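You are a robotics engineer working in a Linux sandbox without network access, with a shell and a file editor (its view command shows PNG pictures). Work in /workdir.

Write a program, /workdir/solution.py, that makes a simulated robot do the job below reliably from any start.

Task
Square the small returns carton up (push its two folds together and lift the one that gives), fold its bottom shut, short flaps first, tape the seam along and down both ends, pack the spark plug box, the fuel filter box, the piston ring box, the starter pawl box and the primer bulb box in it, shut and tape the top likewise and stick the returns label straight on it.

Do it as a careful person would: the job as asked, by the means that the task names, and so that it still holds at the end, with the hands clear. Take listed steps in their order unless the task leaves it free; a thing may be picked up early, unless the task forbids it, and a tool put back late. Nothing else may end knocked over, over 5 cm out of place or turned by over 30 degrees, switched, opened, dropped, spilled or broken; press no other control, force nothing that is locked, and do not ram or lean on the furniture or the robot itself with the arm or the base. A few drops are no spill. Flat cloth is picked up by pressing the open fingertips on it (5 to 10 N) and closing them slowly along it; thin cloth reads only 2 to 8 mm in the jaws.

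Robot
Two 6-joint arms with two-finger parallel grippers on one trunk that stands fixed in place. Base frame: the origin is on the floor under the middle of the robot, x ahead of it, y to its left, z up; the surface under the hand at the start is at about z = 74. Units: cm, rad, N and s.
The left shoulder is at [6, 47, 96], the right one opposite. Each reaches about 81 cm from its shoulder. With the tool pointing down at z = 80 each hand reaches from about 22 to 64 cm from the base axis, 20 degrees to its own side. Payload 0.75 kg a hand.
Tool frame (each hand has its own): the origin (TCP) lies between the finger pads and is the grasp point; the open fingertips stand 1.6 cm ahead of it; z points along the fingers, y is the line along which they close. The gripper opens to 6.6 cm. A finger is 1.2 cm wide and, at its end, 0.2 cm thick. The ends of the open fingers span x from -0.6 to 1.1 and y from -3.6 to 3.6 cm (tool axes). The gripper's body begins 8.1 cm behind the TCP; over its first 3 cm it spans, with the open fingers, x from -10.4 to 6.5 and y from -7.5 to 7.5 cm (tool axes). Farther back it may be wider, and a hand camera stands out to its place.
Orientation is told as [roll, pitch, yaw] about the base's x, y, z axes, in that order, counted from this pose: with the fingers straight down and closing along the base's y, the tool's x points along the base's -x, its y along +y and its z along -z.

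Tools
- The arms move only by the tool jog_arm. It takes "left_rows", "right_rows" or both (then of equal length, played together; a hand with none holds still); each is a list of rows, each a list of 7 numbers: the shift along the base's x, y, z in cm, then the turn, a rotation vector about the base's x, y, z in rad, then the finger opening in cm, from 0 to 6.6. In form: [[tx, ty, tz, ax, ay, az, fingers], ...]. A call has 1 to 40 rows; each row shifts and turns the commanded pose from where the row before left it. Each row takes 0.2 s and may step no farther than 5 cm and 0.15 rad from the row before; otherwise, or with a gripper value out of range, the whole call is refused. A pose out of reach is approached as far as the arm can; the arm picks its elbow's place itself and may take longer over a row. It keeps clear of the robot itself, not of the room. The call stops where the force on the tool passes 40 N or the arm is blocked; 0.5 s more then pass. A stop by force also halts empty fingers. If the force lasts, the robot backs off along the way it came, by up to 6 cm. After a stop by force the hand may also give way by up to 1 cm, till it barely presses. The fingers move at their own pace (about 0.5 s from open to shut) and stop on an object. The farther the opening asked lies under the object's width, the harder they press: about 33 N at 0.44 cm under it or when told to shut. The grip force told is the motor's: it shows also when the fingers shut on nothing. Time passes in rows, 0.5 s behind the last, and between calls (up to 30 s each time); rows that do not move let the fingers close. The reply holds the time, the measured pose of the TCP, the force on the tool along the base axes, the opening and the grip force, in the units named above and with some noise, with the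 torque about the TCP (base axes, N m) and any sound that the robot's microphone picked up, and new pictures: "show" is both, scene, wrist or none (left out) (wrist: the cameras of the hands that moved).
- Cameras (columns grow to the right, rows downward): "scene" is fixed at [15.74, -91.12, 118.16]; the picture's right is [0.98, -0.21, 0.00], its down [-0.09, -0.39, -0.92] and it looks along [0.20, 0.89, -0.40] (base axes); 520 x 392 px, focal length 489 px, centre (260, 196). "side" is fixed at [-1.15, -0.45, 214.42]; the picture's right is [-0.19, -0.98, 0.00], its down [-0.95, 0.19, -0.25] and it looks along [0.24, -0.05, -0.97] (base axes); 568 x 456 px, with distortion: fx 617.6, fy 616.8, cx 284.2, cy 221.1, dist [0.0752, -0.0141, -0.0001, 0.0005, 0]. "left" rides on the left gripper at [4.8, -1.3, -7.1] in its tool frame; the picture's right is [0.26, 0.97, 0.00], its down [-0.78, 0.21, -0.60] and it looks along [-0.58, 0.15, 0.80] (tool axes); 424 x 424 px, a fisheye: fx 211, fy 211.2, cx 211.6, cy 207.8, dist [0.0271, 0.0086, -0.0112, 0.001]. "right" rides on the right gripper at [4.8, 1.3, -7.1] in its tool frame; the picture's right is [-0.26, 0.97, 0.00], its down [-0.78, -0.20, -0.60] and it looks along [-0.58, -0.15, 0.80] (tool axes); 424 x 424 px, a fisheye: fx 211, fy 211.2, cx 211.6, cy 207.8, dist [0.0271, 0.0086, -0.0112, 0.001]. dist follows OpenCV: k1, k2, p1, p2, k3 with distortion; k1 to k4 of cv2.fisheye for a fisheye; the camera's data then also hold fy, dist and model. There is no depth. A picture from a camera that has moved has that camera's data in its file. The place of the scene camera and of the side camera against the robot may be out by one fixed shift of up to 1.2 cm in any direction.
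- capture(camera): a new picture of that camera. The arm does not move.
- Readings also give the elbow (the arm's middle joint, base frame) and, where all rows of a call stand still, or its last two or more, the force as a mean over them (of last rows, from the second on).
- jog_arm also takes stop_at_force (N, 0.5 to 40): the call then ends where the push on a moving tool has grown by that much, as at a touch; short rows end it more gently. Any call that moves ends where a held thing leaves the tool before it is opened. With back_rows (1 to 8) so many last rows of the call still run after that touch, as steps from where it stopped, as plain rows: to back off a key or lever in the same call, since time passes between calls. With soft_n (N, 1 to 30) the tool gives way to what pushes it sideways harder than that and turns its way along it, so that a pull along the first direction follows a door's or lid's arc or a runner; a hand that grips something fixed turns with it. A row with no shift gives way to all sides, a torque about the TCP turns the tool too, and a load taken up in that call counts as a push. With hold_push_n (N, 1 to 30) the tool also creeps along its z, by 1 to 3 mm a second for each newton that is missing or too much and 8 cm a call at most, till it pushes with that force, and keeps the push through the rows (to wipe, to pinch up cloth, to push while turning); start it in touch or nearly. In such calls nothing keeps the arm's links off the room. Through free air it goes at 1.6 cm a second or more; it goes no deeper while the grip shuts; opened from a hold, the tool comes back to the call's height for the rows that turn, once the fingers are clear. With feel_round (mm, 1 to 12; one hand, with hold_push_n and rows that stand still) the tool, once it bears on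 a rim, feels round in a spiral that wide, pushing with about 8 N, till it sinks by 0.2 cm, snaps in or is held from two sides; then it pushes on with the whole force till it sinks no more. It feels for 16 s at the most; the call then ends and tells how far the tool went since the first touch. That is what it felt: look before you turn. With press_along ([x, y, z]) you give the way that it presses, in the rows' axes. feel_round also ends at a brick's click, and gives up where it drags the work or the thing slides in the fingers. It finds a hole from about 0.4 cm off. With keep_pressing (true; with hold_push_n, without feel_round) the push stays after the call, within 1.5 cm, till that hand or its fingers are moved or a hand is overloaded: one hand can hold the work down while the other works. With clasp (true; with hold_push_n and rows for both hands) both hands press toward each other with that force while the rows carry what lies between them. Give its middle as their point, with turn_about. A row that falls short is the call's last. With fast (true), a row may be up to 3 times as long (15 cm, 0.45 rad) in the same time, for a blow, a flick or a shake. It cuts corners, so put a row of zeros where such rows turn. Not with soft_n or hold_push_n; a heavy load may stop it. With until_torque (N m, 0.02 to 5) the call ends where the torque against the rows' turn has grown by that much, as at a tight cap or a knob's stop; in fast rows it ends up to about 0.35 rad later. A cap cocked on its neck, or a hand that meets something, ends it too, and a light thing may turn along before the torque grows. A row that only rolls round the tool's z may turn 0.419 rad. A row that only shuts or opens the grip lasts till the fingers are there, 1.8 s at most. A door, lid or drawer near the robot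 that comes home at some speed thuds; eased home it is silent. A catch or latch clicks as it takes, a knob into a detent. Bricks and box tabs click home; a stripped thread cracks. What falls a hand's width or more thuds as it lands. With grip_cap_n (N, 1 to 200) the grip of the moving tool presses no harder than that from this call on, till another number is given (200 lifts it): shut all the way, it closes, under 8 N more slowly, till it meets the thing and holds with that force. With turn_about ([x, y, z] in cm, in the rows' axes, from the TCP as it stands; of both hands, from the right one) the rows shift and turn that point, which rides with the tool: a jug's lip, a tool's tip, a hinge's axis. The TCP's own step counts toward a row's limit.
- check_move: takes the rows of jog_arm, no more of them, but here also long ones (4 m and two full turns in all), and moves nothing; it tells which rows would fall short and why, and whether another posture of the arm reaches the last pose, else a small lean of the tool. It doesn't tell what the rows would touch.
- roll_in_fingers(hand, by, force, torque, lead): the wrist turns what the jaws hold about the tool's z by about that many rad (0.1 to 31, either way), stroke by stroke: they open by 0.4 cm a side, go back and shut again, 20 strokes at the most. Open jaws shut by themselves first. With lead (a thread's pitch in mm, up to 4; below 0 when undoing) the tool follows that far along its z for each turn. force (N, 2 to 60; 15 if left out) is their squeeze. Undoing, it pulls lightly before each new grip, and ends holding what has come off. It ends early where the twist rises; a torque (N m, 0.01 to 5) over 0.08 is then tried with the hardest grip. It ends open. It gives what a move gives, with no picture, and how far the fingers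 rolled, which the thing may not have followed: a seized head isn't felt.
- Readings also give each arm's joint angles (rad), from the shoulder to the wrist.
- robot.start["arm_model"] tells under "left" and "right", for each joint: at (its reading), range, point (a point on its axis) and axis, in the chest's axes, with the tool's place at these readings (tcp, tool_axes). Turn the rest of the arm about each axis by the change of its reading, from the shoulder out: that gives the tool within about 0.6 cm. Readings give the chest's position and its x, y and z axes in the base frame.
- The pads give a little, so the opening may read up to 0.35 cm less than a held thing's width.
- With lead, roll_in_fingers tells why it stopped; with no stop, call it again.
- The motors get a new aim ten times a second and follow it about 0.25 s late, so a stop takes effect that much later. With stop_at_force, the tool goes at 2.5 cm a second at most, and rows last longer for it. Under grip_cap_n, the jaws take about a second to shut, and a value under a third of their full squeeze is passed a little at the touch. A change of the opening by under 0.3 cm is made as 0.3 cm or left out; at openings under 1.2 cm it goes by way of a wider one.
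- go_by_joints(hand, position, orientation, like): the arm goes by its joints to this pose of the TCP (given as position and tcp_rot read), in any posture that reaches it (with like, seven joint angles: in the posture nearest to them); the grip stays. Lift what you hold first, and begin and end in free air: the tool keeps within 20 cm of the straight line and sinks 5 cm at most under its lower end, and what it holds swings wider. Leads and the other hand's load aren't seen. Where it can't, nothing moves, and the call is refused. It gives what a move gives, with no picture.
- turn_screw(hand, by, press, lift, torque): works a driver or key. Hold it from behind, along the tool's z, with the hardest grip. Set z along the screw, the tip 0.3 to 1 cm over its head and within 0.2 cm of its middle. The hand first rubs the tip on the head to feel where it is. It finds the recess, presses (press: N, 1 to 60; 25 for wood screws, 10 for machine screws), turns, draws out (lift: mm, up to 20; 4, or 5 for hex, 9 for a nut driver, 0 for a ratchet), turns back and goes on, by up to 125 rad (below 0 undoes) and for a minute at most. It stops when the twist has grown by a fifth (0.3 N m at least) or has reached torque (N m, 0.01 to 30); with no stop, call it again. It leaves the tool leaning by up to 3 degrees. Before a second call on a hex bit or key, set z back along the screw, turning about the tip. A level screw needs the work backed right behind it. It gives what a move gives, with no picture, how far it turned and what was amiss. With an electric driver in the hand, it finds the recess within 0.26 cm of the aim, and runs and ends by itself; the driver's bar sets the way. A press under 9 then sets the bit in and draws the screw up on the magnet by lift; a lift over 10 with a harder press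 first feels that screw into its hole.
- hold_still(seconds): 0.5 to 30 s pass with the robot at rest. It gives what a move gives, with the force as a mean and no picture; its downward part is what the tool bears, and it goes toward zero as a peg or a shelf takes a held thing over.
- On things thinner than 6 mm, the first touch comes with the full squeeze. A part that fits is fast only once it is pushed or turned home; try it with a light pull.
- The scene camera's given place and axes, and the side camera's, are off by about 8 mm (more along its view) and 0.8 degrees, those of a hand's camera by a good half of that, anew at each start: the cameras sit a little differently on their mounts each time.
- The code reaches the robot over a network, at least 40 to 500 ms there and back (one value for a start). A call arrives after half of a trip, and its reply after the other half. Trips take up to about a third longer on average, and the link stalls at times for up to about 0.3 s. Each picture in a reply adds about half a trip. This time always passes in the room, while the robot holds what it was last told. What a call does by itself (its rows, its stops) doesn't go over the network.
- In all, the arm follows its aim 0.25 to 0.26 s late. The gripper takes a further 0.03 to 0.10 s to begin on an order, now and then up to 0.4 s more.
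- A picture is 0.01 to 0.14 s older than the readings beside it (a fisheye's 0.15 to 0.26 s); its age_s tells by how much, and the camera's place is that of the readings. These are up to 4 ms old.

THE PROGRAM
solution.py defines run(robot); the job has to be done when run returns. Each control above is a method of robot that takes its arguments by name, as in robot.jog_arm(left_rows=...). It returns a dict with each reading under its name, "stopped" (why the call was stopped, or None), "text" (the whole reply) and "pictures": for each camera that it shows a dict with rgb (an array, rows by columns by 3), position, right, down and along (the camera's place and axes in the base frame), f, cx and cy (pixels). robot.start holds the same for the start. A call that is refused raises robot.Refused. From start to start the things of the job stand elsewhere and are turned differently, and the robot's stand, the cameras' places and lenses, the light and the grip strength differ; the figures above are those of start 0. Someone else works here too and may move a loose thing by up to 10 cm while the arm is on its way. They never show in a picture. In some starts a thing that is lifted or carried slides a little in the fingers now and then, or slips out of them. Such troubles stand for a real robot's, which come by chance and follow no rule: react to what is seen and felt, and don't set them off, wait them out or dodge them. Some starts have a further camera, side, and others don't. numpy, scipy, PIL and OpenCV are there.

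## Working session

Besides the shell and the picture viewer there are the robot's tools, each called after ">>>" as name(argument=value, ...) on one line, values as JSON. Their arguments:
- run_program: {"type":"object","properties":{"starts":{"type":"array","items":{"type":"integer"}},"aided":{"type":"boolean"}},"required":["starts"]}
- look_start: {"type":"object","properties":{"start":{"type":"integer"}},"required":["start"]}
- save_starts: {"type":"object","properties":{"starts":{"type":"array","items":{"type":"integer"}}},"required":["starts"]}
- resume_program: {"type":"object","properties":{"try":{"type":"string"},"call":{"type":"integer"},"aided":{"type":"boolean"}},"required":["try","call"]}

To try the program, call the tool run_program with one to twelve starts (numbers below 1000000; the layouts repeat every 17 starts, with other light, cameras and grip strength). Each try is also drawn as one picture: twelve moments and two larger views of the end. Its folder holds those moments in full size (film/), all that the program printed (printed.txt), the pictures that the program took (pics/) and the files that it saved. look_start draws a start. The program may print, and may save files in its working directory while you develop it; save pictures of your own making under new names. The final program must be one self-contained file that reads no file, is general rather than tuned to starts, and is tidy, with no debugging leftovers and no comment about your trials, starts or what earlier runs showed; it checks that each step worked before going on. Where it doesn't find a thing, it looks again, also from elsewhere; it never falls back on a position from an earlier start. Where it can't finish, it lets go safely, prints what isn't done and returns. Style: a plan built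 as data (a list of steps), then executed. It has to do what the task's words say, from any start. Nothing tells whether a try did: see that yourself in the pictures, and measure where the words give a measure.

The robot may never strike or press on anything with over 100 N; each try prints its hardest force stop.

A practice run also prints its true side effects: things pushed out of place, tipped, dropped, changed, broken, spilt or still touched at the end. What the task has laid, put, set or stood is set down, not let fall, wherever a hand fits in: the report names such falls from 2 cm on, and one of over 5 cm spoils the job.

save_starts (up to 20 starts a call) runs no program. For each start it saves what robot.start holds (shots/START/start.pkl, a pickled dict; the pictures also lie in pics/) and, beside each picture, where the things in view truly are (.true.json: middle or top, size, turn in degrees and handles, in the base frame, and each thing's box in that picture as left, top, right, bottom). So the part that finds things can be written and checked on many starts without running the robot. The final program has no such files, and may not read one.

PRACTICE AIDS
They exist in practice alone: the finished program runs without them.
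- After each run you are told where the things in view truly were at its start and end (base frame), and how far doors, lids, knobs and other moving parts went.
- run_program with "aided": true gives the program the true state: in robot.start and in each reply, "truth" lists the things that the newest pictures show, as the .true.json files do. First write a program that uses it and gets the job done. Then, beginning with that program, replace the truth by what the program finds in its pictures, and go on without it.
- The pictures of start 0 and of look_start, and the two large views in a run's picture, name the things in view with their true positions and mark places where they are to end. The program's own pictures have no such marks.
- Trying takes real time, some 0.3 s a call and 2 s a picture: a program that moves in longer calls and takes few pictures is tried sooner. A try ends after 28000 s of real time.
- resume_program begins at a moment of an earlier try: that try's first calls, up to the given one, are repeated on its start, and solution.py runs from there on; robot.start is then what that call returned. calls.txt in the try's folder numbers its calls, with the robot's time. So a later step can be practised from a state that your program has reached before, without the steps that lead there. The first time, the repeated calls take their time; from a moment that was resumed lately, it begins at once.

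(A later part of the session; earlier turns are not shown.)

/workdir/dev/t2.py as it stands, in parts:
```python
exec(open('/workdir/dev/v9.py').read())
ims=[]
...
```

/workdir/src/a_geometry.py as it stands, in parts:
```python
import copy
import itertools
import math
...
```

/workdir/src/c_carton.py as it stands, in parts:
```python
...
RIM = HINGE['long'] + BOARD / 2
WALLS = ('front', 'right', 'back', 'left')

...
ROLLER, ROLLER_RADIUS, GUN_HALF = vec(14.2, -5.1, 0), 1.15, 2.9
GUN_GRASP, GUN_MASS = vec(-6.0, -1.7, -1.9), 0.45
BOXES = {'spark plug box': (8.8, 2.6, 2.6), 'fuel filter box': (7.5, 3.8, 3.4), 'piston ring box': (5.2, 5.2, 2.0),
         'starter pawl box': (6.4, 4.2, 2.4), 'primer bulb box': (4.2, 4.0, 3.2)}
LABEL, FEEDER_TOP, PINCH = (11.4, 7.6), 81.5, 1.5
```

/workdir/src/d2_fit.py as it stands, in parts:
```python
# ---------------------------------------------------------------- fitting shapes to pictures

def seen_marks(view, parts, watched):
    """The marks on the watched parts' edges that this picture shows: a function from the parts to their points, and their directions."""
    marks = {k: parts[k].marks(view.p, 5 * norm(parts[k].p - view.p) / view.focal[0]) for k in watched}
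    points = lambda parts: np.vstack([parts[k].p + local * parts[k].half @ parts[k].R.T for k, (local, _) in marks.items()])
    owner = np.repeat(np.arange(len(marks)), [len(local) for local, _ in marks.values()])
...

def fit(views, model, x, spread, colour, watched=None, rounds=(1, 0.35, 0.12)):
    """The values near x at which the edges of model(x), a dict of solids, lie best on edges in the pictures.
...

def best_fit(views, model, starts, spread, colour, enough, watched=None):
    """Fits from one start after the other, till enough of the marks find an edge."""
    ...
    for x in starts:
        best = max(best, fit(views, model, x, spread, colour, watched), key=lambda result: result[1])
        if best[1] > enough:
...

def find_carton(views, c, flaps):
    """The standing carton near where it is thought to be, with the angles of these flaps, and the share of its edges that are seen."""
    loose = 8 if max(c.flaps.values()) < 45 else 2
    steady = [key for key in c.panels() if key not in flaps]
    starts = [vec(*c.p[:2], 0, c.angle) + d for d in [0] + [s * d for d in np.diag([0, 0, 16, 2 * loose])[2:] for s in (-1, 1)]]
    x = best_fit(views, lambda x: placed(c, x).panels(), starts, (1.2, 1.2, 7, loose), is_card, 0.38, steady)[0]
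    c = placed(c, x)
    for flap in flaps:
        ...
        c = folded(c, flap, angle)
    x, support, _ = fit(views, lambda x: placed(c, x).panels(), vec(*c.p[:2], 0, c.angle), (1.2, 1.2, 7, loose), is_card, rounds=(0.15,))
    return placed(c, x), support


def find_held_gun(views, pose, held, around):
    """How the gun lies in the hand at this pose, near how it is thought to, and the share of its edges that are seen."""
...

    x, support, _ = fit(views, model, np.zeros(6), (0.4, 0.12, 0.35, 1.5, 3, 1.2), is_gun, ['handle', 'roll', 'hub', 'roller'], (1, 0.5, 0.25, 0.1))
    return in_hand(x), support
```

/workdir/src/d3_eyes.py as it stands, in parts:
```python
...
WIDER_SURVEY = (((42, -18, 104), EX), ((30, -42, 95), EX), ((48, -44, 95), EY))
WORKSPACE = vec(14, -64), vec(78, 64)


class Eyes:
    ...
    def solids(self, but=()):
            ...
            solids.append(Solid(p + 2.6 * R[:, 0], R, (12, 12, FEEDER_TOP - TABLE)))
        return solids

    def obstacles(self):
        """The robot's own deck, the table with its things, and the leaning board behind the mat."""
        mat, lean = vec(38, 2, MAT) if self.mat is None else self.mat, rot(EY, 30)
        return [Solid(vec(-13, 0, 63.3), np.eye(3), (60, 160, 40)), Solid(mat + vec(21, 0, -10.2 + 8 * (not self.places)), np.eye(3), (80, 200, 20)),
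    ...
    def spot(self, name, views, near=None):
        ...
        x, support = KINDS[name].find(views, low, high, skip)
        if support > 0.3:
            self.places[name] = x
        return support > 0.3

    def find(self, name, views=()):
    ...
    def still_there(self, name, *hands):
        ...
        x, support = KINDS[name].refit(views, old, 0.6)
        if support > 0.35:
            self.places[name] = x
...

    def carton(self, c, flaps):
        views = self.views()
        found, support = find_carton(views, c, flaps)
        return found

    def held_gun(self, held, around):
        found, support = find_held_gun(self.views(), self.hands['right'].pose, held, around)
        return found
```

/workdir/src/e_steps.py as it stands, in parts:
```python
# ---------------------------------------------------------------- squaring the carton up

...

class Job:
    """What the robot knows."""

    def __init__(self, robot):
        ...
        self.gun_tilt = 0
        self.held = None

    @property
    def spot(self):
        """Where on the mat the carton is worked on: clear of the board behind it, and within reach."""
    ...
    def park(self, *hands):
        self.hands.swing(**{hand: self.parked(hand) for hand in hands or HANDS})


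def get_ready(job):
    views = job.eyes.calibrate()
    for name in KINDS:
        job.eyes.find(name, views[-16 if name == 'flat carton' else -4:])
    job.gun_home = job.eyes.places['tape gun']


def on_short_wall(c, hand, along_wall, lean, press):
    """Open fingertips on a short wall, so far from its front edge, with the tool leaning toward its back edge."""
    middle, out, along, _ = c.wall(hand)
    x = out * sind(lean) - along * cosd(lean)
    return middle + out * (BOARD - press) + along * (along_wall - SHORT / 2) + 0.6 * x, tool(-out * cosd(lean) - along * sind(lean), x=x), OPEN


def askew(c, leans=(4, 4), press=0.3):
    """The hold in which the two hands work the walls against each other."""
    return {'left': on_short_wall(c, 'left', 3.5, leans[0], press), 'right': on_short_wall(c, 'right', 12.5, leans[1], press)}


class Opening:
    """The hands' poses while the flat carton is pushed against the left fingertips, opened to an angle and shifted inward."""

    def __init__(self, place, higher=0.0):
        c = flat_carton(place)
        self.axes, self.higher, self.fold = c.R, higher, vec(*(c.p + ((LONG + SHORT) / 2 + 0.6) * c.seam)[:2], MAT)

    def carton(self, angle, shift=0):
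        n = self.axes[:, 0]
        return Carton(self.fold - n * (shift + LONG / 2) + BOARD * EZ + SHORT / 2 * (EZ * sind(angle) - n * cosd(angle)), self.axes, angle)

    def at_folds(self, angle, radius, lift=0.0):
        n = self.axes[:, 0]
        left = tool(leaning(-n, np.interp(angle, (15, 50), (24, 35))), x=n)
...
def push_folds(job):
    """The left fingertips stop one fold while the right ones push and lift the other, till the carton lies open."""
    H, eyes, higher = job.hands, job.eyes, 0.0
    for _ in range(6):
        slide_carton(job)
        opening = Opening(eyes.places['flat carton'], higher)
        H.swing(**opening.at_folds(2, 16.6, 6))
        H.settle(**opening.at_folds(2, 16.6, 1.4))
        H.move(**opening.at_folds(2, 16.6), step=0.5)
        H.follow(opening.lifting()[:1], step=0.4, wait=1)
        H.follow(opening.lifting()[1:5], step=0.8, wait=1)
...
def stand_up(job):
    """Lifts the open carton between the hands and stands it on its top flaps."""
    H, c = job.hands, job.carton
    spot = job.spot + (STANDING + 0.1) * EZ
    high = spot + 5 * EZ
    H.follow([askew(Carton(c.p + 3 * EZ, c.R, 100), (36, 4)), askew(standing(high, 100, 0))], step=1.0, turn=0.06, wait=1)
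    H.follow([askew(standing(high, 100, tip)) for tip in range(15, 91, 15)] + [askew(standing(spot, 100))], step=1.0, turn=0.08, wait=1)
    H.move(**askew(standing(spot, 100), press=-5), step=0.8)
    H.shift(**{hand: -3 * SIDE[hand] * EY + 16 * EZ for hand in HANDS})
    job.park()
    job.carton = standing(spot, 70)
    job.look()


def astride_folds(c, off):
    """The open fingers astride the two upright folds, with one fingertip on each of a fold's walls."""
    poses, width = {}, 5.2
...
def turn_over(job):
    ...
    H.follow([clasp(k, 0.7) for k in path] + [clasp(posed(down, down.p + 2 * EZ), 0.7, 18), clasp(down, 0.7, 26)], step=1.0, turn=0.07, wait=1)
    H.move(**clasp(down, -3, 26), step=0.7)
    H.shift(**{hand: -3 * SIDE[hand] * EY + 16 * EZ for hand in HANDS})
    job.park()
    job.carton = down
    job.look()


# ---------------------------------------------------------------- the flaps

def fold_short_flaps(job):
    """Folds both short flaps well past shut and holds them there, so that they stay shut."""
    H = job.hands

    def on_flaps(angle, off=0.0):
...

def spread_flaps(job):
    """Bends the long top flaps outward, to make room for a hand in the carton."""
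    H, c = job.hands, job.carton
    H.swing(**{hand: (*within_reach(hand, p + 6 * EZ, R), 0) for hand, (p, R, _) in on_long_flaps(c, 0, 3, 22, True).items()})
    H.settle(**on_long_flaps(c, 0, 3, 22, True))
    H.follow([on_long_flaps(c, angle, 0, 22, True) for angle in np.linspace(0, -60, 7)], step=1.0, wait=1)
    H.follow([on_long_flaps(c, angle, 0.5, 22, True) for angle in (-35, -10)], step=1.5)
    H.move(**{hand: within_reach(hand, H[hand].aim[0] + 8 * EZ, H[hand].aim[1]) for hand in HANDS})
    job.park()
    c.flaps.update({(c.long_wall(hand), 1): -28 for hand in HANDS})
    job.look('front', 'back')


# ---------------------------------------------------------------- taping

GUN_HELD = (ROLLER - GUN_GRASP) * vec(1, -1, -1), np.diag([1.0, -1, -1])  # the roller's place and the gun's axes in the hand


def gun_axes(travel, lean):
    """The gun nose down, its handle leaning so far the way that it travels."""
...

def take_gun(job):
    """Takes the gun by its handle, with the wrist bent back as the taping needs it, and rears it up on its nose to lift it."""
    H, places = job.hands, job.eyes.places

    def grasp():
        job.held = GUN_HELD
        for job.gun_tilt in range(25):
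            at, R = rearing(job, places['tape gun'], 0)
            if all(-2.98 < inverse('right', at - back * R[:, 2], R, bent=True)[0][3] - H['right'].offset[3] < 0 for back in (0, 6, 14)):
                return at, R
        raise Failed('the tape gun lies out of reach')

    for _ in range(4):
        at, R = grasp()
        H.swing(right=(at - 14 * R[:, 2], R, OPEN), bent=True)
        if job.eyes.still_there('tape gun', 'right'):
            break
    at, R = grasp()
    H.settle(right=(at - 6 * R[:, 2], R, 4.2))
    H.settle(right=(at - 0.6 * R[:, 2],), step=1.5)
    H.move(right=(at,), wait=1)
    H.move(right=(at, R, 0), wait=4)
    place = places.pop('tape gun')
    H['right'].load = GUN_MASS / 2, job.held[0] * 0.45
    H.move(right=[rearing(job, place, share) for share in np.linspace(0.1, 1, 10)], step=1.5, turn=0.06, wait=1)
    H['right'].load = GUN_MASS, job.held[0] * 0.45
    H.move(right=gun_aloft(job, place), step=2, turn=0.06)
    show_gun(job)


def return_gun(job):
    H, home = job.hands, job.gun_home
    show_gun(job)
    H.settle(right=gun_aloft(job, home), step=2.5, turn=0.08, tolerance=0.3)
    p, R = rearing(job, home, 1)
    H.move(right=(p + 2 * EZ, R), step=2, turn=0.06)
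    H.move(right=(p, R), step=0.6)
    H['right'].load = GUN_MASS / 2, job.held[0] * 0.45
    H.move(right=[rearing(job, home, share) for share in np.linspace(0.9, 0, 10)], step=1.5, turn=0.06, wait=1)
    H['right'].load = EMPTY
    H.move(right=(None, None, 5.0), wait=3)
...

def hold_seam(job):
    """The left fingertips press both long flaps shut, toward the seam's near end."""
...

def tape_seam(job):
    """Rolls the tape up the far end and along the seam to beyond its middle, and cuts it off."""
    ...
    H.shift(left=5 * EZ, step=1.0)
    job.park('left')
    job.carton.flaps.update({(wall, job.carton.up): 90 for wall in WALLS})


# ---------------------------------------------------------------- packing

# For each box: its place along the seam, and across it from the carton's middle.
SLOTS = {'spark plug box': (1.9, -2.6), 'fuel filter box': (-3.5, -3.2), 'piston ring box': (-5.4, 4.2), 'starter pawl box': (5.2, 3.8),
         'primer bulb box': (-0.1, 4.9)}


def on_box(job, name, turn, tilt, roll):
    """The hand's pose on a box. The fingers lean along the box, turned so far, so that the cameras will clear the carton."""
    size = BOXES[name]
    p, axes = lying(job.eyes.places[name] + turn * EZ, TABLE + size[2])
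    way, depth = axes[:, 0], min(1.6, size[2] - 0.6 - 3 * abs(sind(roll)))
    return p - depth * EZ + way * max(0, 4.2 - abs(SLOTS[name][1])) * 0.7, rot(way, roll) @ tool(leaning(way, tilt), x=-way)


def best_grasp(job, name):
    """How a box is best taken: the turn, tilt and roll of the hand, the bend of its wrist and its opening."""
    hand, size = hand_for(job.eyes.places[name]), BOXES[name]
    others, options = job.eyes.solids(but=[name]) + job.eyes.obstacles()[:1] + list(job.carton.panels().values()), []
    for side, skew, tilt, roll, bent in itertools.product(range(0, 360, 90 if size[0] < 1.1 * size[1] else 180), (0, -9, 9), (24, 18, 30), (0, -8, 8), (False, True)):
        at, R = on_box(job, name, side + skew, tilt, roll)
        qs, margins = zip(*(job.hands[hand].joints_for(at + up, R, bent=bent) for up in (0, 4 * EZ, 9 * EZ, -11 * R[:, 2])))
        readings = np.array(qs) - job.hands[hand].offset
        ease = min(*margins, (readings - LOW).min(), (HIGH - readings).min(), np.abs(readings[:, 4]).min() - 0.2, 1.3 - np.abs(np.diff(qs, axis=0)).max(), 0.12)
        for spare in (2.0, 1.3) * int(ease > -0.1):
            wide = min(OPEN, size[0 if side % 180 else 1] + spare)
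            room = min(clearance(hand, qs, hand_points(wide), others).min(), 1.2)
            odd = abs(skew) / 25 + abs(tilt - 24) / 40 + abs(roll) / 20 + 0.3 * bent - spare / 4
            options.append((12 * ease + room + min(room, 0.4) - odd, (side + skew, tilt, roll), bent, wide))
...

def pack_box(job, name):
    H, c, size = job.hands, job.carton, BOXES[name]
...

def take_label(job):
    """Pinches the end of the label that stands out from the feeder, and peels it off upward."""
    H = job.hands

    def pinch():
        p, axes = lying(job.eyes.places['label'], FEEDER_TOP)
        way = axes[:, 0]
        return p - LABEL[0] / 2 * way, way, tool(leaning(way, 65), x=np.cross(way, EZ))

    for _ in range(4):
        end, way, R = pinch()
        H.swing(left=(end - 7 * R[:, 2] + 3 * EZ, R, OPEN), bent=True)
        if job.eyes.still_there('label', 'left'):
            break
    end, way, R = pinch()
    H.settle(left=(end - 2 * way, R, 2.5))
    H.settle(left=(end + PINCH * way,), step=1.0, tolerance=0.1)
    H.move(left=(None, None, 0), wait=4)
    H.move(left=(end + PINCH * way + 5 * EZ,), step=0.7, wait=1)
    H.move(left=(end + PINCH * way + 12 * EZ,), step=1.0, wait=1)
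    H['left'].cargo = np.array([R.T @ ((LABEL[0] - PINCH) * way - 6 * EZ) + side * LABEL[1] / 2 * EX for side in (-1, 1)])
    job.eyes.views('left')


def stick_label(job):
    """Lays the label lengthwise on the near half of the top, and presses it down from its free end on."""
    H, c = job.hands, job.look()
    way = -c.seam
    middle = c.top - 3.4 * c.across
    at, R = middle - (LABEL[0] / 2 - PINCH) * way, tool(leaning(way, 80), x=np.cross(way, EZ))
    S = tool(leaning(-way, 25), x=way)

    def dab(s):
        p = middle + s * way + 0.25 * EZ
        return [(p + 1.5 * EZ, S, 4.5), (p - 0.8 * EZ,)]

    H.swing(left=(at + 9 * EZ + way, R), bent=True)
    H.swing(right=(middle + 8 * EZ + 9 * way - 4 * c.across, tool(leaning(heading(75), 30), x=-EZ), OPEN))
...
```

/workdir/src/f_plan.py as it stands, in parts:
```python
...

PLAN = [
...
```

```bash
cd /workdir && cp -r src src_061 && python - <<'E'
import re
def sub(f, a, b, n=1):
    s=open(f).read(); assert s.count(a)>=1, (f,a); assert n==0 or s.count(a)==n,(f,a,s.count(a)); open(f,'w').write(s.replace(a,b))
f='src/d2_fit.py'
sub(f,'''def find_carton(views, c, flaps):
    """The standing carton near where it is thought to be, with the angles of these flaps, and the share of its edges that are seen."""
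    loose = 8 if max(c.flaps.values()) < 45 else 2
    steady = [key for key in c.panels() if key not in flaps]
    starts = [vec(*c.p[:2], 0, c.angle) + d for d in [0] + [s * d for d in np.diag([0, 0, 16, 2 * loose])[2:] for s in (-1, 1)]]
    x = best_fit(views, lambda x: placed(c, x).panels(), starts, (1.2, 1.2, 7, loose), is_card, 0.38, steady)[0]
''','''def refit_carton(views, c, loose=2):
    x, support, _ = fit(views, lambda x: placed(c, x).panels(), vec(*c.p[:2], 0, c.angle), (1.2, 1.2, 7, loose), is_card, rounds=(0.15,))
    return placed(c, x), support


def find_carton(views, c, flaps, reach=0):
    """The standing carton within some cm of where it is thought to be, with the angles of these flaps, and the share of its edges that are seen."""
    loose = 8 if max(c.flaps.values()) < 45 else 2
    steady = [key for key in c.panels() if key not in flaps]
    shifts = sorted(itertools.product(range(-reach, reach + 1, 4), repeat=2), key=norm)
    changes = (0, 0), (-16, 0), (16, 0), (0, -2 * loose), (0, 2 * loose), (-35, 0), (35, 0)
    starts = [vec(*c.p[:2], 0, c.angle) + (*shift, *change) for change in changes for shift in shifts]
    x = best_fit(views, lambda x: placed(c, x).panels(), starts, (1.2, 1.2, 7, loose), is_card, 0.35, steady)[0]
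''')
sub(f,'''    x, support, _ = fit(views, lambda x: placed(c, x).panels(), vec(*c.p[:2], 0, c.angle), (1.2, 1.2, 7, loose), is_card, rounds=(0.15,))
    return placed(c, x), support


def find_held''','''    return refit_carton(views, c, loose)


def find_held''')
sub(f,'''    x, support, _ = fit(views, model, np.zeros(6), (0.4, 0.12, 0.35, 1.5, 3, 1.2), is_gun, ['handle', 'roll', 'hub', 'roller'], (1, 0.5, 0.25, 0.1))
    return in_hand(x), support
''','''    def pivoted(turn, slide):
        return vec(*((rot(EY, turn) - np.eye(3)) @ held[0] + slide * EX), 0, turn, 0)

    starts = [pivoted(turn, slide) for slide in (0, 1.2, -1.2) for turn in (0, -6, 6, -12, 12, -20, 20)]
    x, support, _ = best_fit(views, model, starts, (0.4, 0.12, 0.35, 1.5, 3, 1.2), is_gun, 0.33, list(gun_parts(*held)), (1, 0.5, 0.25, 0.1))
    return in_hand(x), support


def find_held_label(views, tips, way):
    """For the label that hangs from these fingertips toward a level way: its shift to the left, its turn, and the share of its edges that are seen."""
    def model(x):
        aside, turn, onward, rise, droop = x
        level = rot(EZ, azimuth(way) + turn)
        axes = level @ rot(EY, droop)
        return {'label': Solid(tips + aside * np.cross(EZ, way) + level @ vec(onward, 0, rise) + 3.5 * axes[:, 0], axes, (7, LABEL[1], 0.02))}

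    starts = [(0, turn, 3, -0.5, 29) for turn in (0, -12, 12, -24, 24)]
    x, support, _ = best_fit(views, model, starts, (0.6, 5, 0.5, 0.4, 4), is_white, 0.55, rounds=(1, 0.5, 0.25, 0.12))
    return x[0], x[1], support


def tape_contrast(view, point, along, out):
    """How much the middle of a face of the carton differs in shade from the card on both sides of it, as it does under tape."""
    pixels = view.project(point + vec(-0.9, 0.9, -1.5, 1.5, -3.5, 3.5, -4, 4)[:, None, None] * np.cross(out, along) + vec(-0.4, 0, 0.4)[:, None] * along)
    if unit(view.p - point) @ out < 0.2 or sample(view.clear, pixels).min() < 0.9:
        return 0.0
    middle, sides = np.median(np.stack(shades(sample(view.tone, pixels)), -1).reshape(2, -1, 3), axis=1)
    return norm((middle - sides) * vec(0.5, 1.5, 1))
''')
sub(f,'''def best_fit(views, model, starts, spread, colour, enough, watched=None):''','''def best_fit(views, model, starts, spread, colour, enough, watched=None, rounds=ROUNDS):''')
sub(f,'''fit(views, model, x, spread, colour, watched), key''','''fit(views, model, x, spread, colour, watched, rounds), key''')
sub(f,'watched=None, rounds=(1, 0.35, 0.12)):','watched=None, rounds=ROUNDS):')
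sub(f,'''fitting shapes to pictures

''','''fitting shapes to pictures

ROUNDS = 1, 0.35, 0.12  # a fit searches over these shares of its spread, one after the other


''')
f='src/d3_eyes.py'
sub(f,'''WORKSPACE = vec(14, -64), vec(78, 64)
''','''WORKSPACE = vec(14, -64), vec(78, 64)
SEEN = 0.35  # the share of its edges by which a thing counts as seen
''')
sub(f,'support > 0.3:','support > SEEN:'); sub(f,'return support > 0.3\n','return support > SEEN\n'); sub(f,'support > 0.35:','support > SEEN:')
s=open(f).read(); s=s[:s.index('    def carton(self')]+'''    def carton(self, c, flaps):
        """Finds the standing carton and the angles of these flaps: where it is thought to be, then round that place, then from elsewhere."""
        views = self.views()
        for reach, poses, enough in ((0, (), 0.3), (8, (), 0.27), (12, SURVEY[:1], 0.22)):
            views += self.survey(poses)
            found, support = find_carton(views, c, flaps, reach)
            if support > enough:
                return found
        raise Failed('the carton is not to be seen standing on the mat')

    def rather(self, other, c):
        """Whether the carton looks more like this other one than as it is thought to be."""
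        views = self.views()
        return refit_carton(views, other)[1] > refit_carton(views, c)[1] + 0.04

    def held_gun(self, held, around):
        """How the gun lies in the right hand."""
        for _ in range(2):
            found, support = find_held_gun(self.views(), self.hands['right'].pose, held, around)
            if support > 0.22:
                return found
        raise Failed('the tape gun is not to be seen in the hand')

    def held_label(self, way):
        """How far the label in the left hand is shifted to the left and turned."""
        aside, turn, support = find_held_label(self.views('right'), self.hands['left'].pose[0], way)
        if support < SEEN:
            raise Failed('the label is not to be seen in the hand')
        return aside, turn

    def label(self, x, height, *hands):
        """The label's place and turn, if it lies flat near x at this height."""
        model = lambda x: {'label': Solid(*lying(x, height), (*LABEL, 0.02))}
        x, support, _ = best_fit(self.views(*hands), model, [x + turn * EZ for turn in (0, -12, 12)], (1, 1, 6), is_white, SEEN)
        return x if support > SEEN else None

    def packed(self, hand, c, name, x):
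        """Whether a box is seen near x on the carton's floor."""
        model = lambda x: {**c.panels(), name: Solid(*lying(x, FLOOR + BOXES[name][2] / 2), BOXES[name])}
        return fit(self.views(hand), model, x, (0.6, 0.6, 7), lambda tone: 1 - is_card(tone), [name])[1] > 0.2

    @staticmethod
    def taped(views, c, end):
        """Which spots of the seam are taped, from its middle toward an end (-1 or 1) and down the wall there."""
        way = end * c.seam
        spots = [(c.top + s * way, way, EZ) for s in (np.arange(6) + 0.5) * LONG / 12]
        spots += [(c.top + (LONG / 2 + BOARD) * way - h * EZ, EZ, way) for h in (1.1, 2.8, 4.3)]
        return [max(tape_contrast(view, *spot) for view in views) > 0.07 for spot in spots]


'''
open(f,'w').write(s)
sub('src/c_carton.py','''WALLS = (''','''FLOOR = MAT + 2 * BOARD  # the height of its floor when it stands upright
WALLS = (''')
sub('src/c_carton.py','''        return solids



#''','''        return solids


#''')
E
cat > dev/t1.py <<'E'
exec(open('/workdir/dev/v9.py').read()); exec(open('/workdir/src/d3_eyes.py').read())
SLOTS = {'spark plug box': (1.9, -2.6), 'fuel filter box': (-3.5, -3.2), 'piston ring box': (-5.4, 4.2), 'starter pawl box': (5.2, 3.8),'primer bulb box': (-0.1, 4.9)}
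for st in (11,7,1):
    r=Run(61,st)
    for step in ('back1','round1','back1b','back2','round2','back2b'):
        l=carton_looks(r,step)[-1]; c=unpack(l['found']).facing(122); V=[r.view(n) for n in l['views']]; out=[]
        for end in (-1,1):
            way=end*c.seam
            spots = [(c.top + s * way, way, EZ) for s in (np.arange(6) + 0.5) * LONG / 12]+[(c.top + (LONG / 2 + BOARD) * way - h * EZ, EZ, way) for h in (1.1, 2.8, 4.3,5.0,6.5)]
            out.append(' '.join('%2d'%(100*max(tape_contrast(v,*s) for v in V)) for s in spots[::end]))
        print(st,'%7s'%step,' | '.join(out))
    out=[]
    for name,(s,t) in SLOTS.items():
        n=r.of(name)[-3]; v=r.view(n); c=unpack(r.V[n]['carton'])
        for nm in [name]+[k for k in list(SLOTS)[list(SLOTS).index(name)+1:] if SLOTS[k][1]*t>0]:
            s,t=SLOTS[nm]; x=vec(*(c.p+s*c.seam+t*c.across)[:2],azimuth(c.across))
            model = lambda x: {**c.panels(), nm: Solid(*lying(x, FLOOR + BOXES[nm][2] / 2), BOXES[nm])}
            out.append('%s%s %.2f'%('' if nm==name else 'no-',nm[:4],fit([v], model, x, (0.6, 0.6, 7), lambda tone: 1 - is_card(tone), [nm])[1]))
    print(' '.join(out))
E
python dev/t1.py
```

```text
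11   back1  0  0  0  0  0 22 29 39 46 51 54 | 56 57  1  1  1  0  2  1  1  0  1
11  round1  0  0  0  0  0  2  1  1  8 51 54 | 56 57 59 59 58 59 31 29 29 28  4
11  back1b  0  0  0  0  0 18 27 36 44 50 54 | 56 57 58 59 59 59 30 32 29 26  3
11   back2  0  0  0  0  0 36 42 43 45 46 52 | 56 60 61  0  0  1  2  2  8 36 42
11  round2  0  0  0  0  0  0  1 19 46 47 53 | 56 59 60 62 62 64 33 33 34 38 47
11  back2b  0  0  0  0  0 40 45 47 46 47 52 | 56 60 61 61 63 65 32 32 32 39 39
spar 0.21 no-fuel 0.08 fuel 0.54 pist 0.39 no-star 0.12 no-prim 0.08 star 0.62 no-prim 0.14 prim 0.56
7   back1  0  0  0  0  0 14 23 32 39 45 50 | 52 53 53  4  0  0  1  0  1  1  1
7  round1  0  0  0  0  0  2  0  2 38 44 49 | 52 53 54 56 56 56 27 26 23 24  3
7  back1b  0  0  0  0  0 11 16 26 35 41 46 | 50 52 54 55 56 56 30 26 26 24  2
7   back2  0  0  0  0  0 25 31 34 37 40 46 | 51 55 58  1  0  0  0  0 13 41 47
7  round2  0  0  0  0  0  0  0  7 35 39 47 | 52 56 58 59 60 62 37 36 36 40 40
7  back2b  0  0  0  0  0 23 29 33 35 39 46 | 50 55 58 59 61 62 37 38 38 42 39
spar 0.21 no-fuel 0.03 fuel 0.35 pist 0.30 no-star 0.09 no-prim 0.05 star 0.58 no-prim 0.11 prim 0.58
1   back1  0  0  0  0  0 14 22 33 42 48 52 | 55 56 58  2  0  0  1  0  0  0  1
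1  round1  0  0  0  0  0  1  0  1 41 47 52 | 55 56 57 58 58 60 29 28 27 27  2
1  back1b  0  0  0  0  0 12 18 29 39 45 49 | 54 55 57 58 58 60 27 24 26 27  2
1   back2  0  0  0  0  0 26 34 37 40 42 47 | 52 57 58  0  0  1  2  1  6 36 42
1  round2  0  0  0  0  0  2  0  4 42 45 47 | 53 57 59 61 63 65 35 33 34 41 41
1  back2b  0  0  0  0  0 30 38 41 43 45 47 | 52 56 59 61 62 64 39 35 35 44 44
spar 0.22 no-fuel 0.05 fuel 0.06 pist 0.47 no-star 0.11 no-prim 0.07 star 0.64 no-prim 0.13 prim 0.76
```

```bash
cd /workdir && python - <<'E'
def sub(f, a, b, n=1):
    s=open(f).read(); assert s.count(a)>=1, (f,a); assert n==0 or s.count(a)==n,(f,a,s.count(a)); open(f,'w').write(s.replace(a,b))
def cut(f, a, b, new):
    s=open(f).read(); i=s.index(a); j=s.index(b,i) if b else len(s); open(f,'w').write(s[:i]+new+s[j:])
sub('src/d3_eyes.py','''        return fit(self.views(hand), model, x, (0.6, 0.6, 7), lambda tone: 1 - is_card(tone), [name])[1] > 0.2
''','''        colour = lambda tone: np.maximum(KINDS[name].colour(tone), 1 - is_card(tone))
        return fit(self.views(hand), model, x, (0.6, 0.6, 7), colour, [name])[1] > 0.2
''')
sub('src/d3_eyes.py','(1.1, 2.8, 4.3)','(1.1, 2.8, 4.2)')
f='src/e_steps.py'
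sub(f,'''        self.held = None

''','''        self.held = None
        self.taken = None

''')
sub(f,'''class Job:
''','''Taken = collections.namedtuple('Taken', 'name hand width place pose bent')  # a thing in a hand, and where and how it was taken


class Job:
''')
sub('src/a_geometry.py','import copy\n','import collections\nimport copy\n')
sub(f,'''for hand in hands or HANDS})


def get_ready''','''for hand in hands or HANDS})

    def reach_for(self, name, hand, bent, poses):
        """Swings a hand to the first of the poses() at a thing and moves it on through the others, looking from each.
        Tells whether the thing lay still."""
        self.hands.swing(**{hand: poses()[0]}, bent=bent)
        for k in range(1, len(poses())):
            if not self.eyes.still_there(name, hand):
                return False
            self.hands.settle(**{hand: poses()[k]})
        return self.eyes.still_there(name, hand)

    def take(self, name, hand, width):
        """Shuts a hand on a thing, whose width must then be felt."""
        arm = self.hands[hand]
        before = arm.grip
        self.hands.move(**{hand: (None, None, 0)}, wait=4)
        self.taken = Taken(name, hand, width, self.eyes.places.pop(name), arm.aim, arm.q[4] < 0)
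        if not self.holds():
            self.release(before, self.taken.place)
            raise Failed('the jaws do not shut on the %s' % name)

    def holds(self):
        return -0.5 < self.hands[self.taken.hand].opening - self.taken.width < 0.5

    def release(self, opening, place=None):
        """Opens the hand that has taken a thing, which then lies at this place on the table, if at any."""
        arm, name, self.taken = self.hands[self.taken.hand], self.taken.name, None
        arm.load, arm.cargo = EMPTY, np.zeros((0, 3))
        if place is not None:
            self.eyes.places[name] = place
        self.hands.move(**{arm.hand: (None, None, min(OPEN, opening))}, wait=3)


def get_ready''')
sub(f,'''        H.swing(**opening.at_folds(2, 16.6, 6))
''','''        H.swing(**opening.at_folds(2, 16.6, 6))
        if not eyes.still_there('flat carton'):
            continue
''')
sub(f,'''    H, eyes, higher = job.hands, job.eyes, 0.0
    for _ in range(6):''','''    H, eyes, higher = job.hands, job.eyes, 0.0
    for _ in range(8):''')
sub(f,'''    H.move(**askew(standing(spot, 100), press=-5), step=0.8)
    H.shift(**{hand: -3 * SIDE[hand] * EY + 16 * EZ for hand in HANDS})
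    job.park()
    job.carton = standing(spot, 70)
    job.look()
''','''    job.carton = standing(spot, 70)
    H.move(**askew(standing(spot, 100), press=-5), step=0.8)
    H.shift(**{hand: -3 * SIDE[hand] * EY + 16 * EZ for hand in HANDS})
    job.park()
    job.look()
''')
sub(f,'''    H, c = job.hands, job.carton
    turn, high = 90 - azimuth(c.seam), job.spot + (STANDING + 4.5) * EZ
''','''    if job.carton.up > 0:
        return
    turn_carton(job, 90)
    H, c = job.hands, job.carton
    turn, high = 90 - azimuth(c.seam), job.spot + (STANDING + 4.5) * EZ
''')
sub(f,'''    H.move(**clasp(down, -3, 26), step=0.7)
    H.shift(**{hand: -3 * SIDE[hand] * EY + 16 * EZ for hand in HANDS})
    job.park()
    job.carton = down
    job.look()
''','''    job.carton = down
    H.move(**clasp(down, -3, 26), step=0.7)
    H.shift(**{hand: -3 * SIDE[hand] * EY + 16 * EZ for hand in HANDS})
    job.park()
    unturned = posed(job.look(), job.carton.p + (STANDING - UPRIGHT) * EZ)
    unturned.R = rot(unturned.seam, 180) @ unturned.R
    if job.eyes.rather(unturned, job.carton):
        job.carton = unturned
        raise Failed('the carton has not turned over')
''')
cut(f,'def spread_flaps','# ------','''def spread_flaps(job):
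    """Bends the long top flaps outward, to make room for a hand in the carton."""
    H = job.hands
    for goal in (-60, -70, -80):
        c = job.carton
        H.swing(**{hand: (*within_reach(hand, p + 6 * EZ, R), 0) for hand, (p, R, _) in on_long_flaps(c, 0, 3, 22, True).items()})
        H.settle(**on_long_flaps(c, 0, 3, 22, True))
        H.follow([on_long_flaps(c, angle, 0, 22, True) for angle in np.linspace(0, goal, 7)], step=1.0, wait=1)
        H.follow([on_long_flaps(c, angle, 0.5, 22, True) for angle in (-35, -10)], step=1.5)
        H.move(**{hand: within_reach(hand, H[hand].aim[0] + 8 * EZ, H[hand].aim[1]) for hand in HANDS})
        job.park()
        c.flaps.update({('front', 1): -28, ('back', 1): -28})
        c = job.look('front', 'back')
        if max(c.flaps['front', 1], c.flaps['back', 1]) < -18:
            return
    raise Failed('the long flaps do not stay bent outward')


''')
cut(f,'def take_gun','def hold_seam','''def take_gun(job):
    """Takes the gun by its handle, with the wrist bent back as the taping needs it, and rears it up on its nose to lift it."""
    H = job.hands

    def grasp():
        job.held = GUN_HELD
        for job.gun_tilt in range(25):
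            at, R = rearing(job, job.eyes.places['tape gun'], 0)
            if all(-2.98 < inverse('right', at - back * R[:, 2], R, bent=True)[0][3] - H['right'].offset[3] < 0 for back in (0, 6, 14)):
                return at, R
        raise Failed('the tape gun lies out of reach')

    def approach():
        at, R = grasp()
        return (at - 14 * R[:, 2], R, OPEN), (at - 6 * R[:, 2], R, 4.2)

    if not any(job.reach_for('tape gun', 'right', True, approach) for _ in range(4)):
        raise Failed('the tape gun does not lie still')
    at, R = grasp()
    H.settle(right=(at - 0.6 * R[:, 2], R), step=1.5)
    H.move(right=(at,), wait=1)
    job.take('tape gun', 'right', GUN_WIDTH)
    H['right'].load = GUN_MASS / 2, job.held[0] * 0.45
    H.move(right=[rearing(job, job.taken.place, share) for share in np.linspace(0.1, 1, 10)], step=1.5, turn=0.06, wait=1)
    H['right'].load = GUN_MASS, job.held[0] * 0.45
    H.move(right=gun_aloft(job, job.taken.place), step=2, turn=0.06)
    show_gun(job)


def return_gun(job):
    """Stands the gun on its nose and lowers it to where it lay."""
    H, home = job.hands, job.gun_home
    show_gun(job)
    H.settle(right=gun_aloft(job, home), step=2.5, turn=0.08, tolerance=0.3)
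    p, R = rearing(job, home, 1)
    H.move(right=(p + 2 * EZ, R), step=2, turn=0.06)
    H.move(right=(p, R), step=0.6)
    H['right'].load = GUN_MASS / 2, job.held[0] * 0.45
    H.move(right=[rearing(job, home, share) for share in np.linspace(0.9, 0, 10)], step=1.5, turn=0.06, wait=1)
    job.release(5.0, home)
    H.move(right=(H['right'].aim[0] - 14 * H['right'].aim[1][:, 2],), wait=1)
    job.eyes.still_there('tape gun', 'right')
    job.park('right')


''')
sub('src/c_carton.py','GUN_GRASP, GUN_MASS = vec(-6.0, -1.7, -1.9), 0.45','GUN_GRASP, GUN_WIDTH, GUN_MASS = vec(-6.0, -1.7, -1.9), 2.2, 0.45')
sub(f,'def tape_seam(job):','def roll_tape(job):')
sub(f,'''    job.park('left')
    job.carton.flaps.update({(wall, job.carton.up): 90 for wall in WALLS})

''','''    job.park('left')


def taped_halves(job):
    """Looks at the seam from both its ends: which spots of its far half and of its near half are taped."""
    c = job.look()
    shut, sprung = (folded(folded(c, ('front', c.up), angle), ('back', c.up), angle) for angle in (90, 50))
    if job.eyes.rather(sprung, shut):
        job.carton = sprung
        return [False], [False]
    job.carton, z = shut, leaning(heading(100), 45)
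    job.hands.swing(right=(*within_reach('right', c.top - LONG / 2 * c.seam - 20 * z, tool(z, x=-EZ)), OPEN))
    views = job.eyes.views()
    return job.eyes.taped(views, c, -1), job.eyes.taped(views, c, 1)


def tape_seam(job):
    """Tapes the seam from its far end, turns the carton half round and does so again, till no spot is seen bare."""
    turn_carton(job, SEAM)
    for attempt in range(7):
        far, near = (all(spots[:8 if attempt > 3 else 9]) for spots in taped_halves(job))
        if far and near:
            return
        if far:
            turn_carton(job, SEAM, half_round=True)
        take_gun(job)
        hold_seam(job)
        roll_tape(job)
        return_gun(job)
    raise Failed('the tape does not stick all along the seam')

''')
cut(f,'def pack_box','# ------','''def take_box(job, name):
    """Takes a box from the table and lifts it. Tells the hand's tilt on it and the box's middle in the hand."""
    H = job.hands

    def approach():
        at, R = on_box(job, name, *grasp)
        return (*within_reach(hand, at - 11 * R[:, 2], R), OPEN), (at + 3.5 * EZ, R, wide)

    for _ in range(4):
        hand, grasp, bent, wide = best_grasp(job, name)
        if job.reach_for(name, hand, bent, approach):
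            break
    else:
        raise Failed('the %s does not lie still' % name)
    (at, R), box = on_box(job, name, *grasp), KINDS[name].shape(job.eyes.places[name])['box']
    H.move(**{hand: [(at + 2.6 * EZ, R), (at,)]}, step=1.2, wait=1)
    if H[hand].error[2] > 0.8:
        raise Failed('the fingers do not get down beside the %s' % name)
    H.settle(**{hand: ()})
    job.take(name, hand, BOXES[name][0 if round(grasp[0] / 90) % 2 else 1])
    H[hand].cargo = (box.corners() - at) @ R
    H.move(**{hand: within_reach(hand, at + 9 * EZ, R)})
    return grasp[1], R.T @ (box.p - at)


def return_box(job):
    """Sets the box in the hand down where it was taken."""
    H, (_, hand, width, place, (at, R), bent) = job.hands, job.taken
    H.swing(**{hand: within_reach(hand, at + 9 * EZ, R)}, bent=bent)
    H.move(**{hand: (at + 0.2 * EZ, R)}, step=1.2, wait=1)
    job.release(width + 1.3, place)
    H.move(**{hand: within_reach(hand, at + 9 * EZ, R)})


def pack_box(job, name):
    """Takes a box and sets it down in its slot on the carton's floor."""
    if name not in job.eyes.places:
        return
    tilt, inside = take_box(job, name)
    H, c, hand, size, (s, t) = job.hands, job.carton, job.taken.hand, BOXES[name], SLOTS[name]
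    far, slot = np.sign(t) * c.across, c.p + s * c.seam + t * c.across
    R = rot(c.across, 3.3 * s) @ tool(leaning(far, tilt), x=-far)
    at = vec(*slot[:2], FLOOR + size[2] / 2 + abs(sind(3.3 * s)) * size[1] / 2 + 0.3) - R @ inside
    way_out = [within_reach(hand, at + 3.5 * EZ - back * R[:, 2], R) for back in (1, 9, 18)]
    H.swing(**{hand: way_out[2]})
    H.settle(**{hand: way_out[1]})
    H.move(**{hand: [way_out[0], (at, R)]}, step=1.2, wait=1)
    if not job.holds() or H[hand].error[2] > 1.2:
        raise Failed("the %s does not get down to the carton's floor" % name)
    job.release(job.taken.width + 0.9)
    H.move(**{hand: way_out}, step=2, wait=1)
    seen = job.eyes.packed(hand, c, name, vec(*slot[:2], azimuth(c.across)))
    if not seen and job.eyes.spot(name, job.eyes.survey(SURVEY)):
        raise Failed('the %s lies outside the carton' % name)
    job.park()
    job.look()


''')
cut(f,'def take_label',None,'''def take_label(job):
    """Pinches the end of the label that stands out from the feeder, and peels it off upward."""
    H = job.hands

    def pinch():
        p, axes = lying(job.eyes.places['label'], FEEDER_TOP)
        way = axes[:, 0]
        return p - LABEL[0] / 2 * way, way, tool(leaning(way, 65), x=np.cross(way, EZ))

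    def approach():
        end, _, R = pinch()
        return [(end - 7 * R[:, 2] + 3 * EZ, R, OPEN)]

    if not any(job.reach_for('label', 'left', True, approach) for _ in range(4)):
        raise Failed('the label does not lie still')
    end, way, R = pinch()
    H.settle(left=(end - 2 * way, R, 2.5))
    H.settle(left=(end + PINCH * way,), step=1.0, tolerance=0.1)
    job.take('label', 'left', 0)
    H.move(left=(end + PINCH * way + 5 * EZ,), step=0.7, wait=1)
    H.move(left=(end + PINCH * way + 12 * EZ,), step=1.0, wait=1)
    H['left'].cargo = np.array([R.T @ ((LABEL[0] - PINCH) * way - 6 * EZ) + side * LABEL[1] / 2 * EX for side in (-1, 1)])
    place = job.eyes.label(job.taken.place, FEEDER_TOP, 'left')
    if place is not None:
        job.release(OPEN, place)
        raise Failed('the label stays on its feeder')


def label_place(c):
    """The label's middle, on the near half of the top, and the way to its free end."""
    return c.top - 3.4 * c.across, -c.seam


def dab(job, s):
    """The right fingertips press on the label, so far from its middle toward its free end."""
    H, (middle, way) = job.hands, label_place(job.carton)
    p, R = middle + s * way + 0.25 * EZ, tool(leaning(-way, 25), x=way)
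    H.settle(right=(p + 1.8 * EZ, R, 4.5), tolerance=0.3)
    H.move(right=(p - 0.8 * EZ,), step=0.6, wait=1)


def lay_label(job):
    """Lays the label lengthwise on the top, and lets go of it while the right hand holds its free end down."""
    H, c = job.hands, job.look()
    middle, way = label_place(c)
    at, R = middle - (LABEL[0] / 2 - PINCH) * way, tool(leaning(way, 80), x=np.cross(way, EZ))
    H.swing(left=(at + 9 * EZ + way, R), bent=True)
    H.swing(right=(middle + 8 * EZ + 9 * way - 4 * c.across, tool(leaning(heading(75), 30), x=-EZ), OPEN))
    H.settle(left=(at + 5.8 * EZ + way, R))
    aside, turn = job.eyes.held_label(way)
    at, R = at - aside * np.cross(EZ, way), rot(EZ, -turn) @ R
    H.settle(left=(at + 5.8 * EZ + way, R))
    H.move(left=[(at + 4.3 * EZ + way,), (at + 3 * EZ + 0.5 * way,), (at + 1.8 * EZ + 0.2 * way,)], step=0.5, wait=1)
    dab(job, 4.3)
    H.shift(right=2.3 * EZ)
    dab(job, 2)
    H.move(left=(at + 2.6 * EZ + 0.2 * way,), step=0.5)
    job.release(1.6)
    H.move(left=(at + 2.6 * EZ - 4 * way,), step=0.4, wait=1)
    H.shift(left=6 * EZ - 2 * way)
    job.park('left')


def press_label(job):
    """Presses the rest of the label down, and looks whether it lies straight on the top."""
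    H, c = job.hands, job.carton
    for s in (0.2, -1.6, -3.3, -4.9):
        H.shift(right=2.3 * EZ)
        dab(job, s)
    H.shift(right=7 * EZ)
    job.park('right')
    middle, way = label_place(job.look())
    x = job.eyes.label(vec(*middle[:2], azimuth(way)), c.top[2] + 0.1)
    if x is None or abs(wrap(x[2] - azimuth(way))) > 8:
        raise Failed('the label does not lie straight on the top')


''')
open('src/f_plan.py','w').write('''# ---------------------------------------------------------------- the plan

# Each step: what it does, how often it may be tried, its function and that function's arguments.
PLAN = [
    ('find the things', 2, get_ready),
    ('push the flat carton open', 2, push_folds),
    ('stand it bottom up', 1, stand_up),
    ('square it up', 3, square_up),
    ('fold the short bottom flaps', 3, fold_short_flaps),
    ('turn it for the taping', 3, turn_carton, SEAM),
    ('fold the long bottom flaps', 3, fold_long_flaps),
    ('tape the bottom seam', 5, tape_seam),
    ('turn the carton over', 3, turn_over),
    ('turn it for the packing', 3, turn_carton, SEAM),
    ('spread the long top flaps', 3, spread_flaps),
    *(('pack the ' + name, 5, pack_box, name) for name in SLOTS),
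    ('fold the short top flaps', 3, fold_short_flaps),
    ('fold the long top flaps', 3, fold_long_flaps),
    ('tape the top seam', 5, tape_seam),
    ('turn it for the label', 3, turn_carton, SEAM),
    ('peel the label off', 4, take_label),
    ('lay the label on the top', 2, lay_label),
    ('press the label down', 1, press_label),
]


def stand_back(job):
    """After a mishap: draws both hands back, puts down the gun or a box that one of them holds, and parks them."""
    H = job.hands
    if job.taken and not job.holds():
        job.release(job.taken.width + 1, job.taken.place)
    H.move(step=1.5, **{hand: within_reach(hand, H[hand].aim[0] - 3 * H[hand].aim[1][:, 2] + 5 * EZ, H[hand].aim[1]) for hand in HANDS})
    if job.taken and job.taken.name == 'tape gun':
        job.park('left')
        return_gun(job)
    elif job.taken and job.taken.name in BOXES:
        return_box(job)
    job.park(*('right',) if job.taken else HANDS)


def let_go(job):
    """Leaves the work with both hands empty and clear of it."""
    for _ in range(3):
        try:
            stand_back(job)
            if job.taken:
                at, R = job.taken.pose
                job.hands.swing(left=(at + 8 * EZ, R), bent=True)
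                job.hands.move(left=(at + 2 * EZ,), step=1.0)
                job.release(2.5, job.taken.place)
                stand_back(job)
            return
        except Failed as trouble:
            print('While letting go: %s.' % trouble)


def execute(job, what, tries, step, *arguments):
    """Does a step, and after a mishap stands back, looks and does it again. Tells whether it is done."""
    for attempt in range(tries):
        try:
            if attempt:
                stand_back(job)
                if job.carton and not job.taken:
                    job.look()
            step(job, *arguments)
            return True
        except Failed as trouble:
            print('Trying to %s: %s.' % (what, trouble))
    return False


def run(robot):
    job = Job(robot)
    for k, step in enumerate(PLAN):
        if not execute(job, *step):
            let_go(job)
            print('Not done: %s.' % '; '.join(what for what, *_ in PLAN[k:]))
            return
    print('The carton is packed, taped and labelled.')


''')
E
```

```text
(no output)
```

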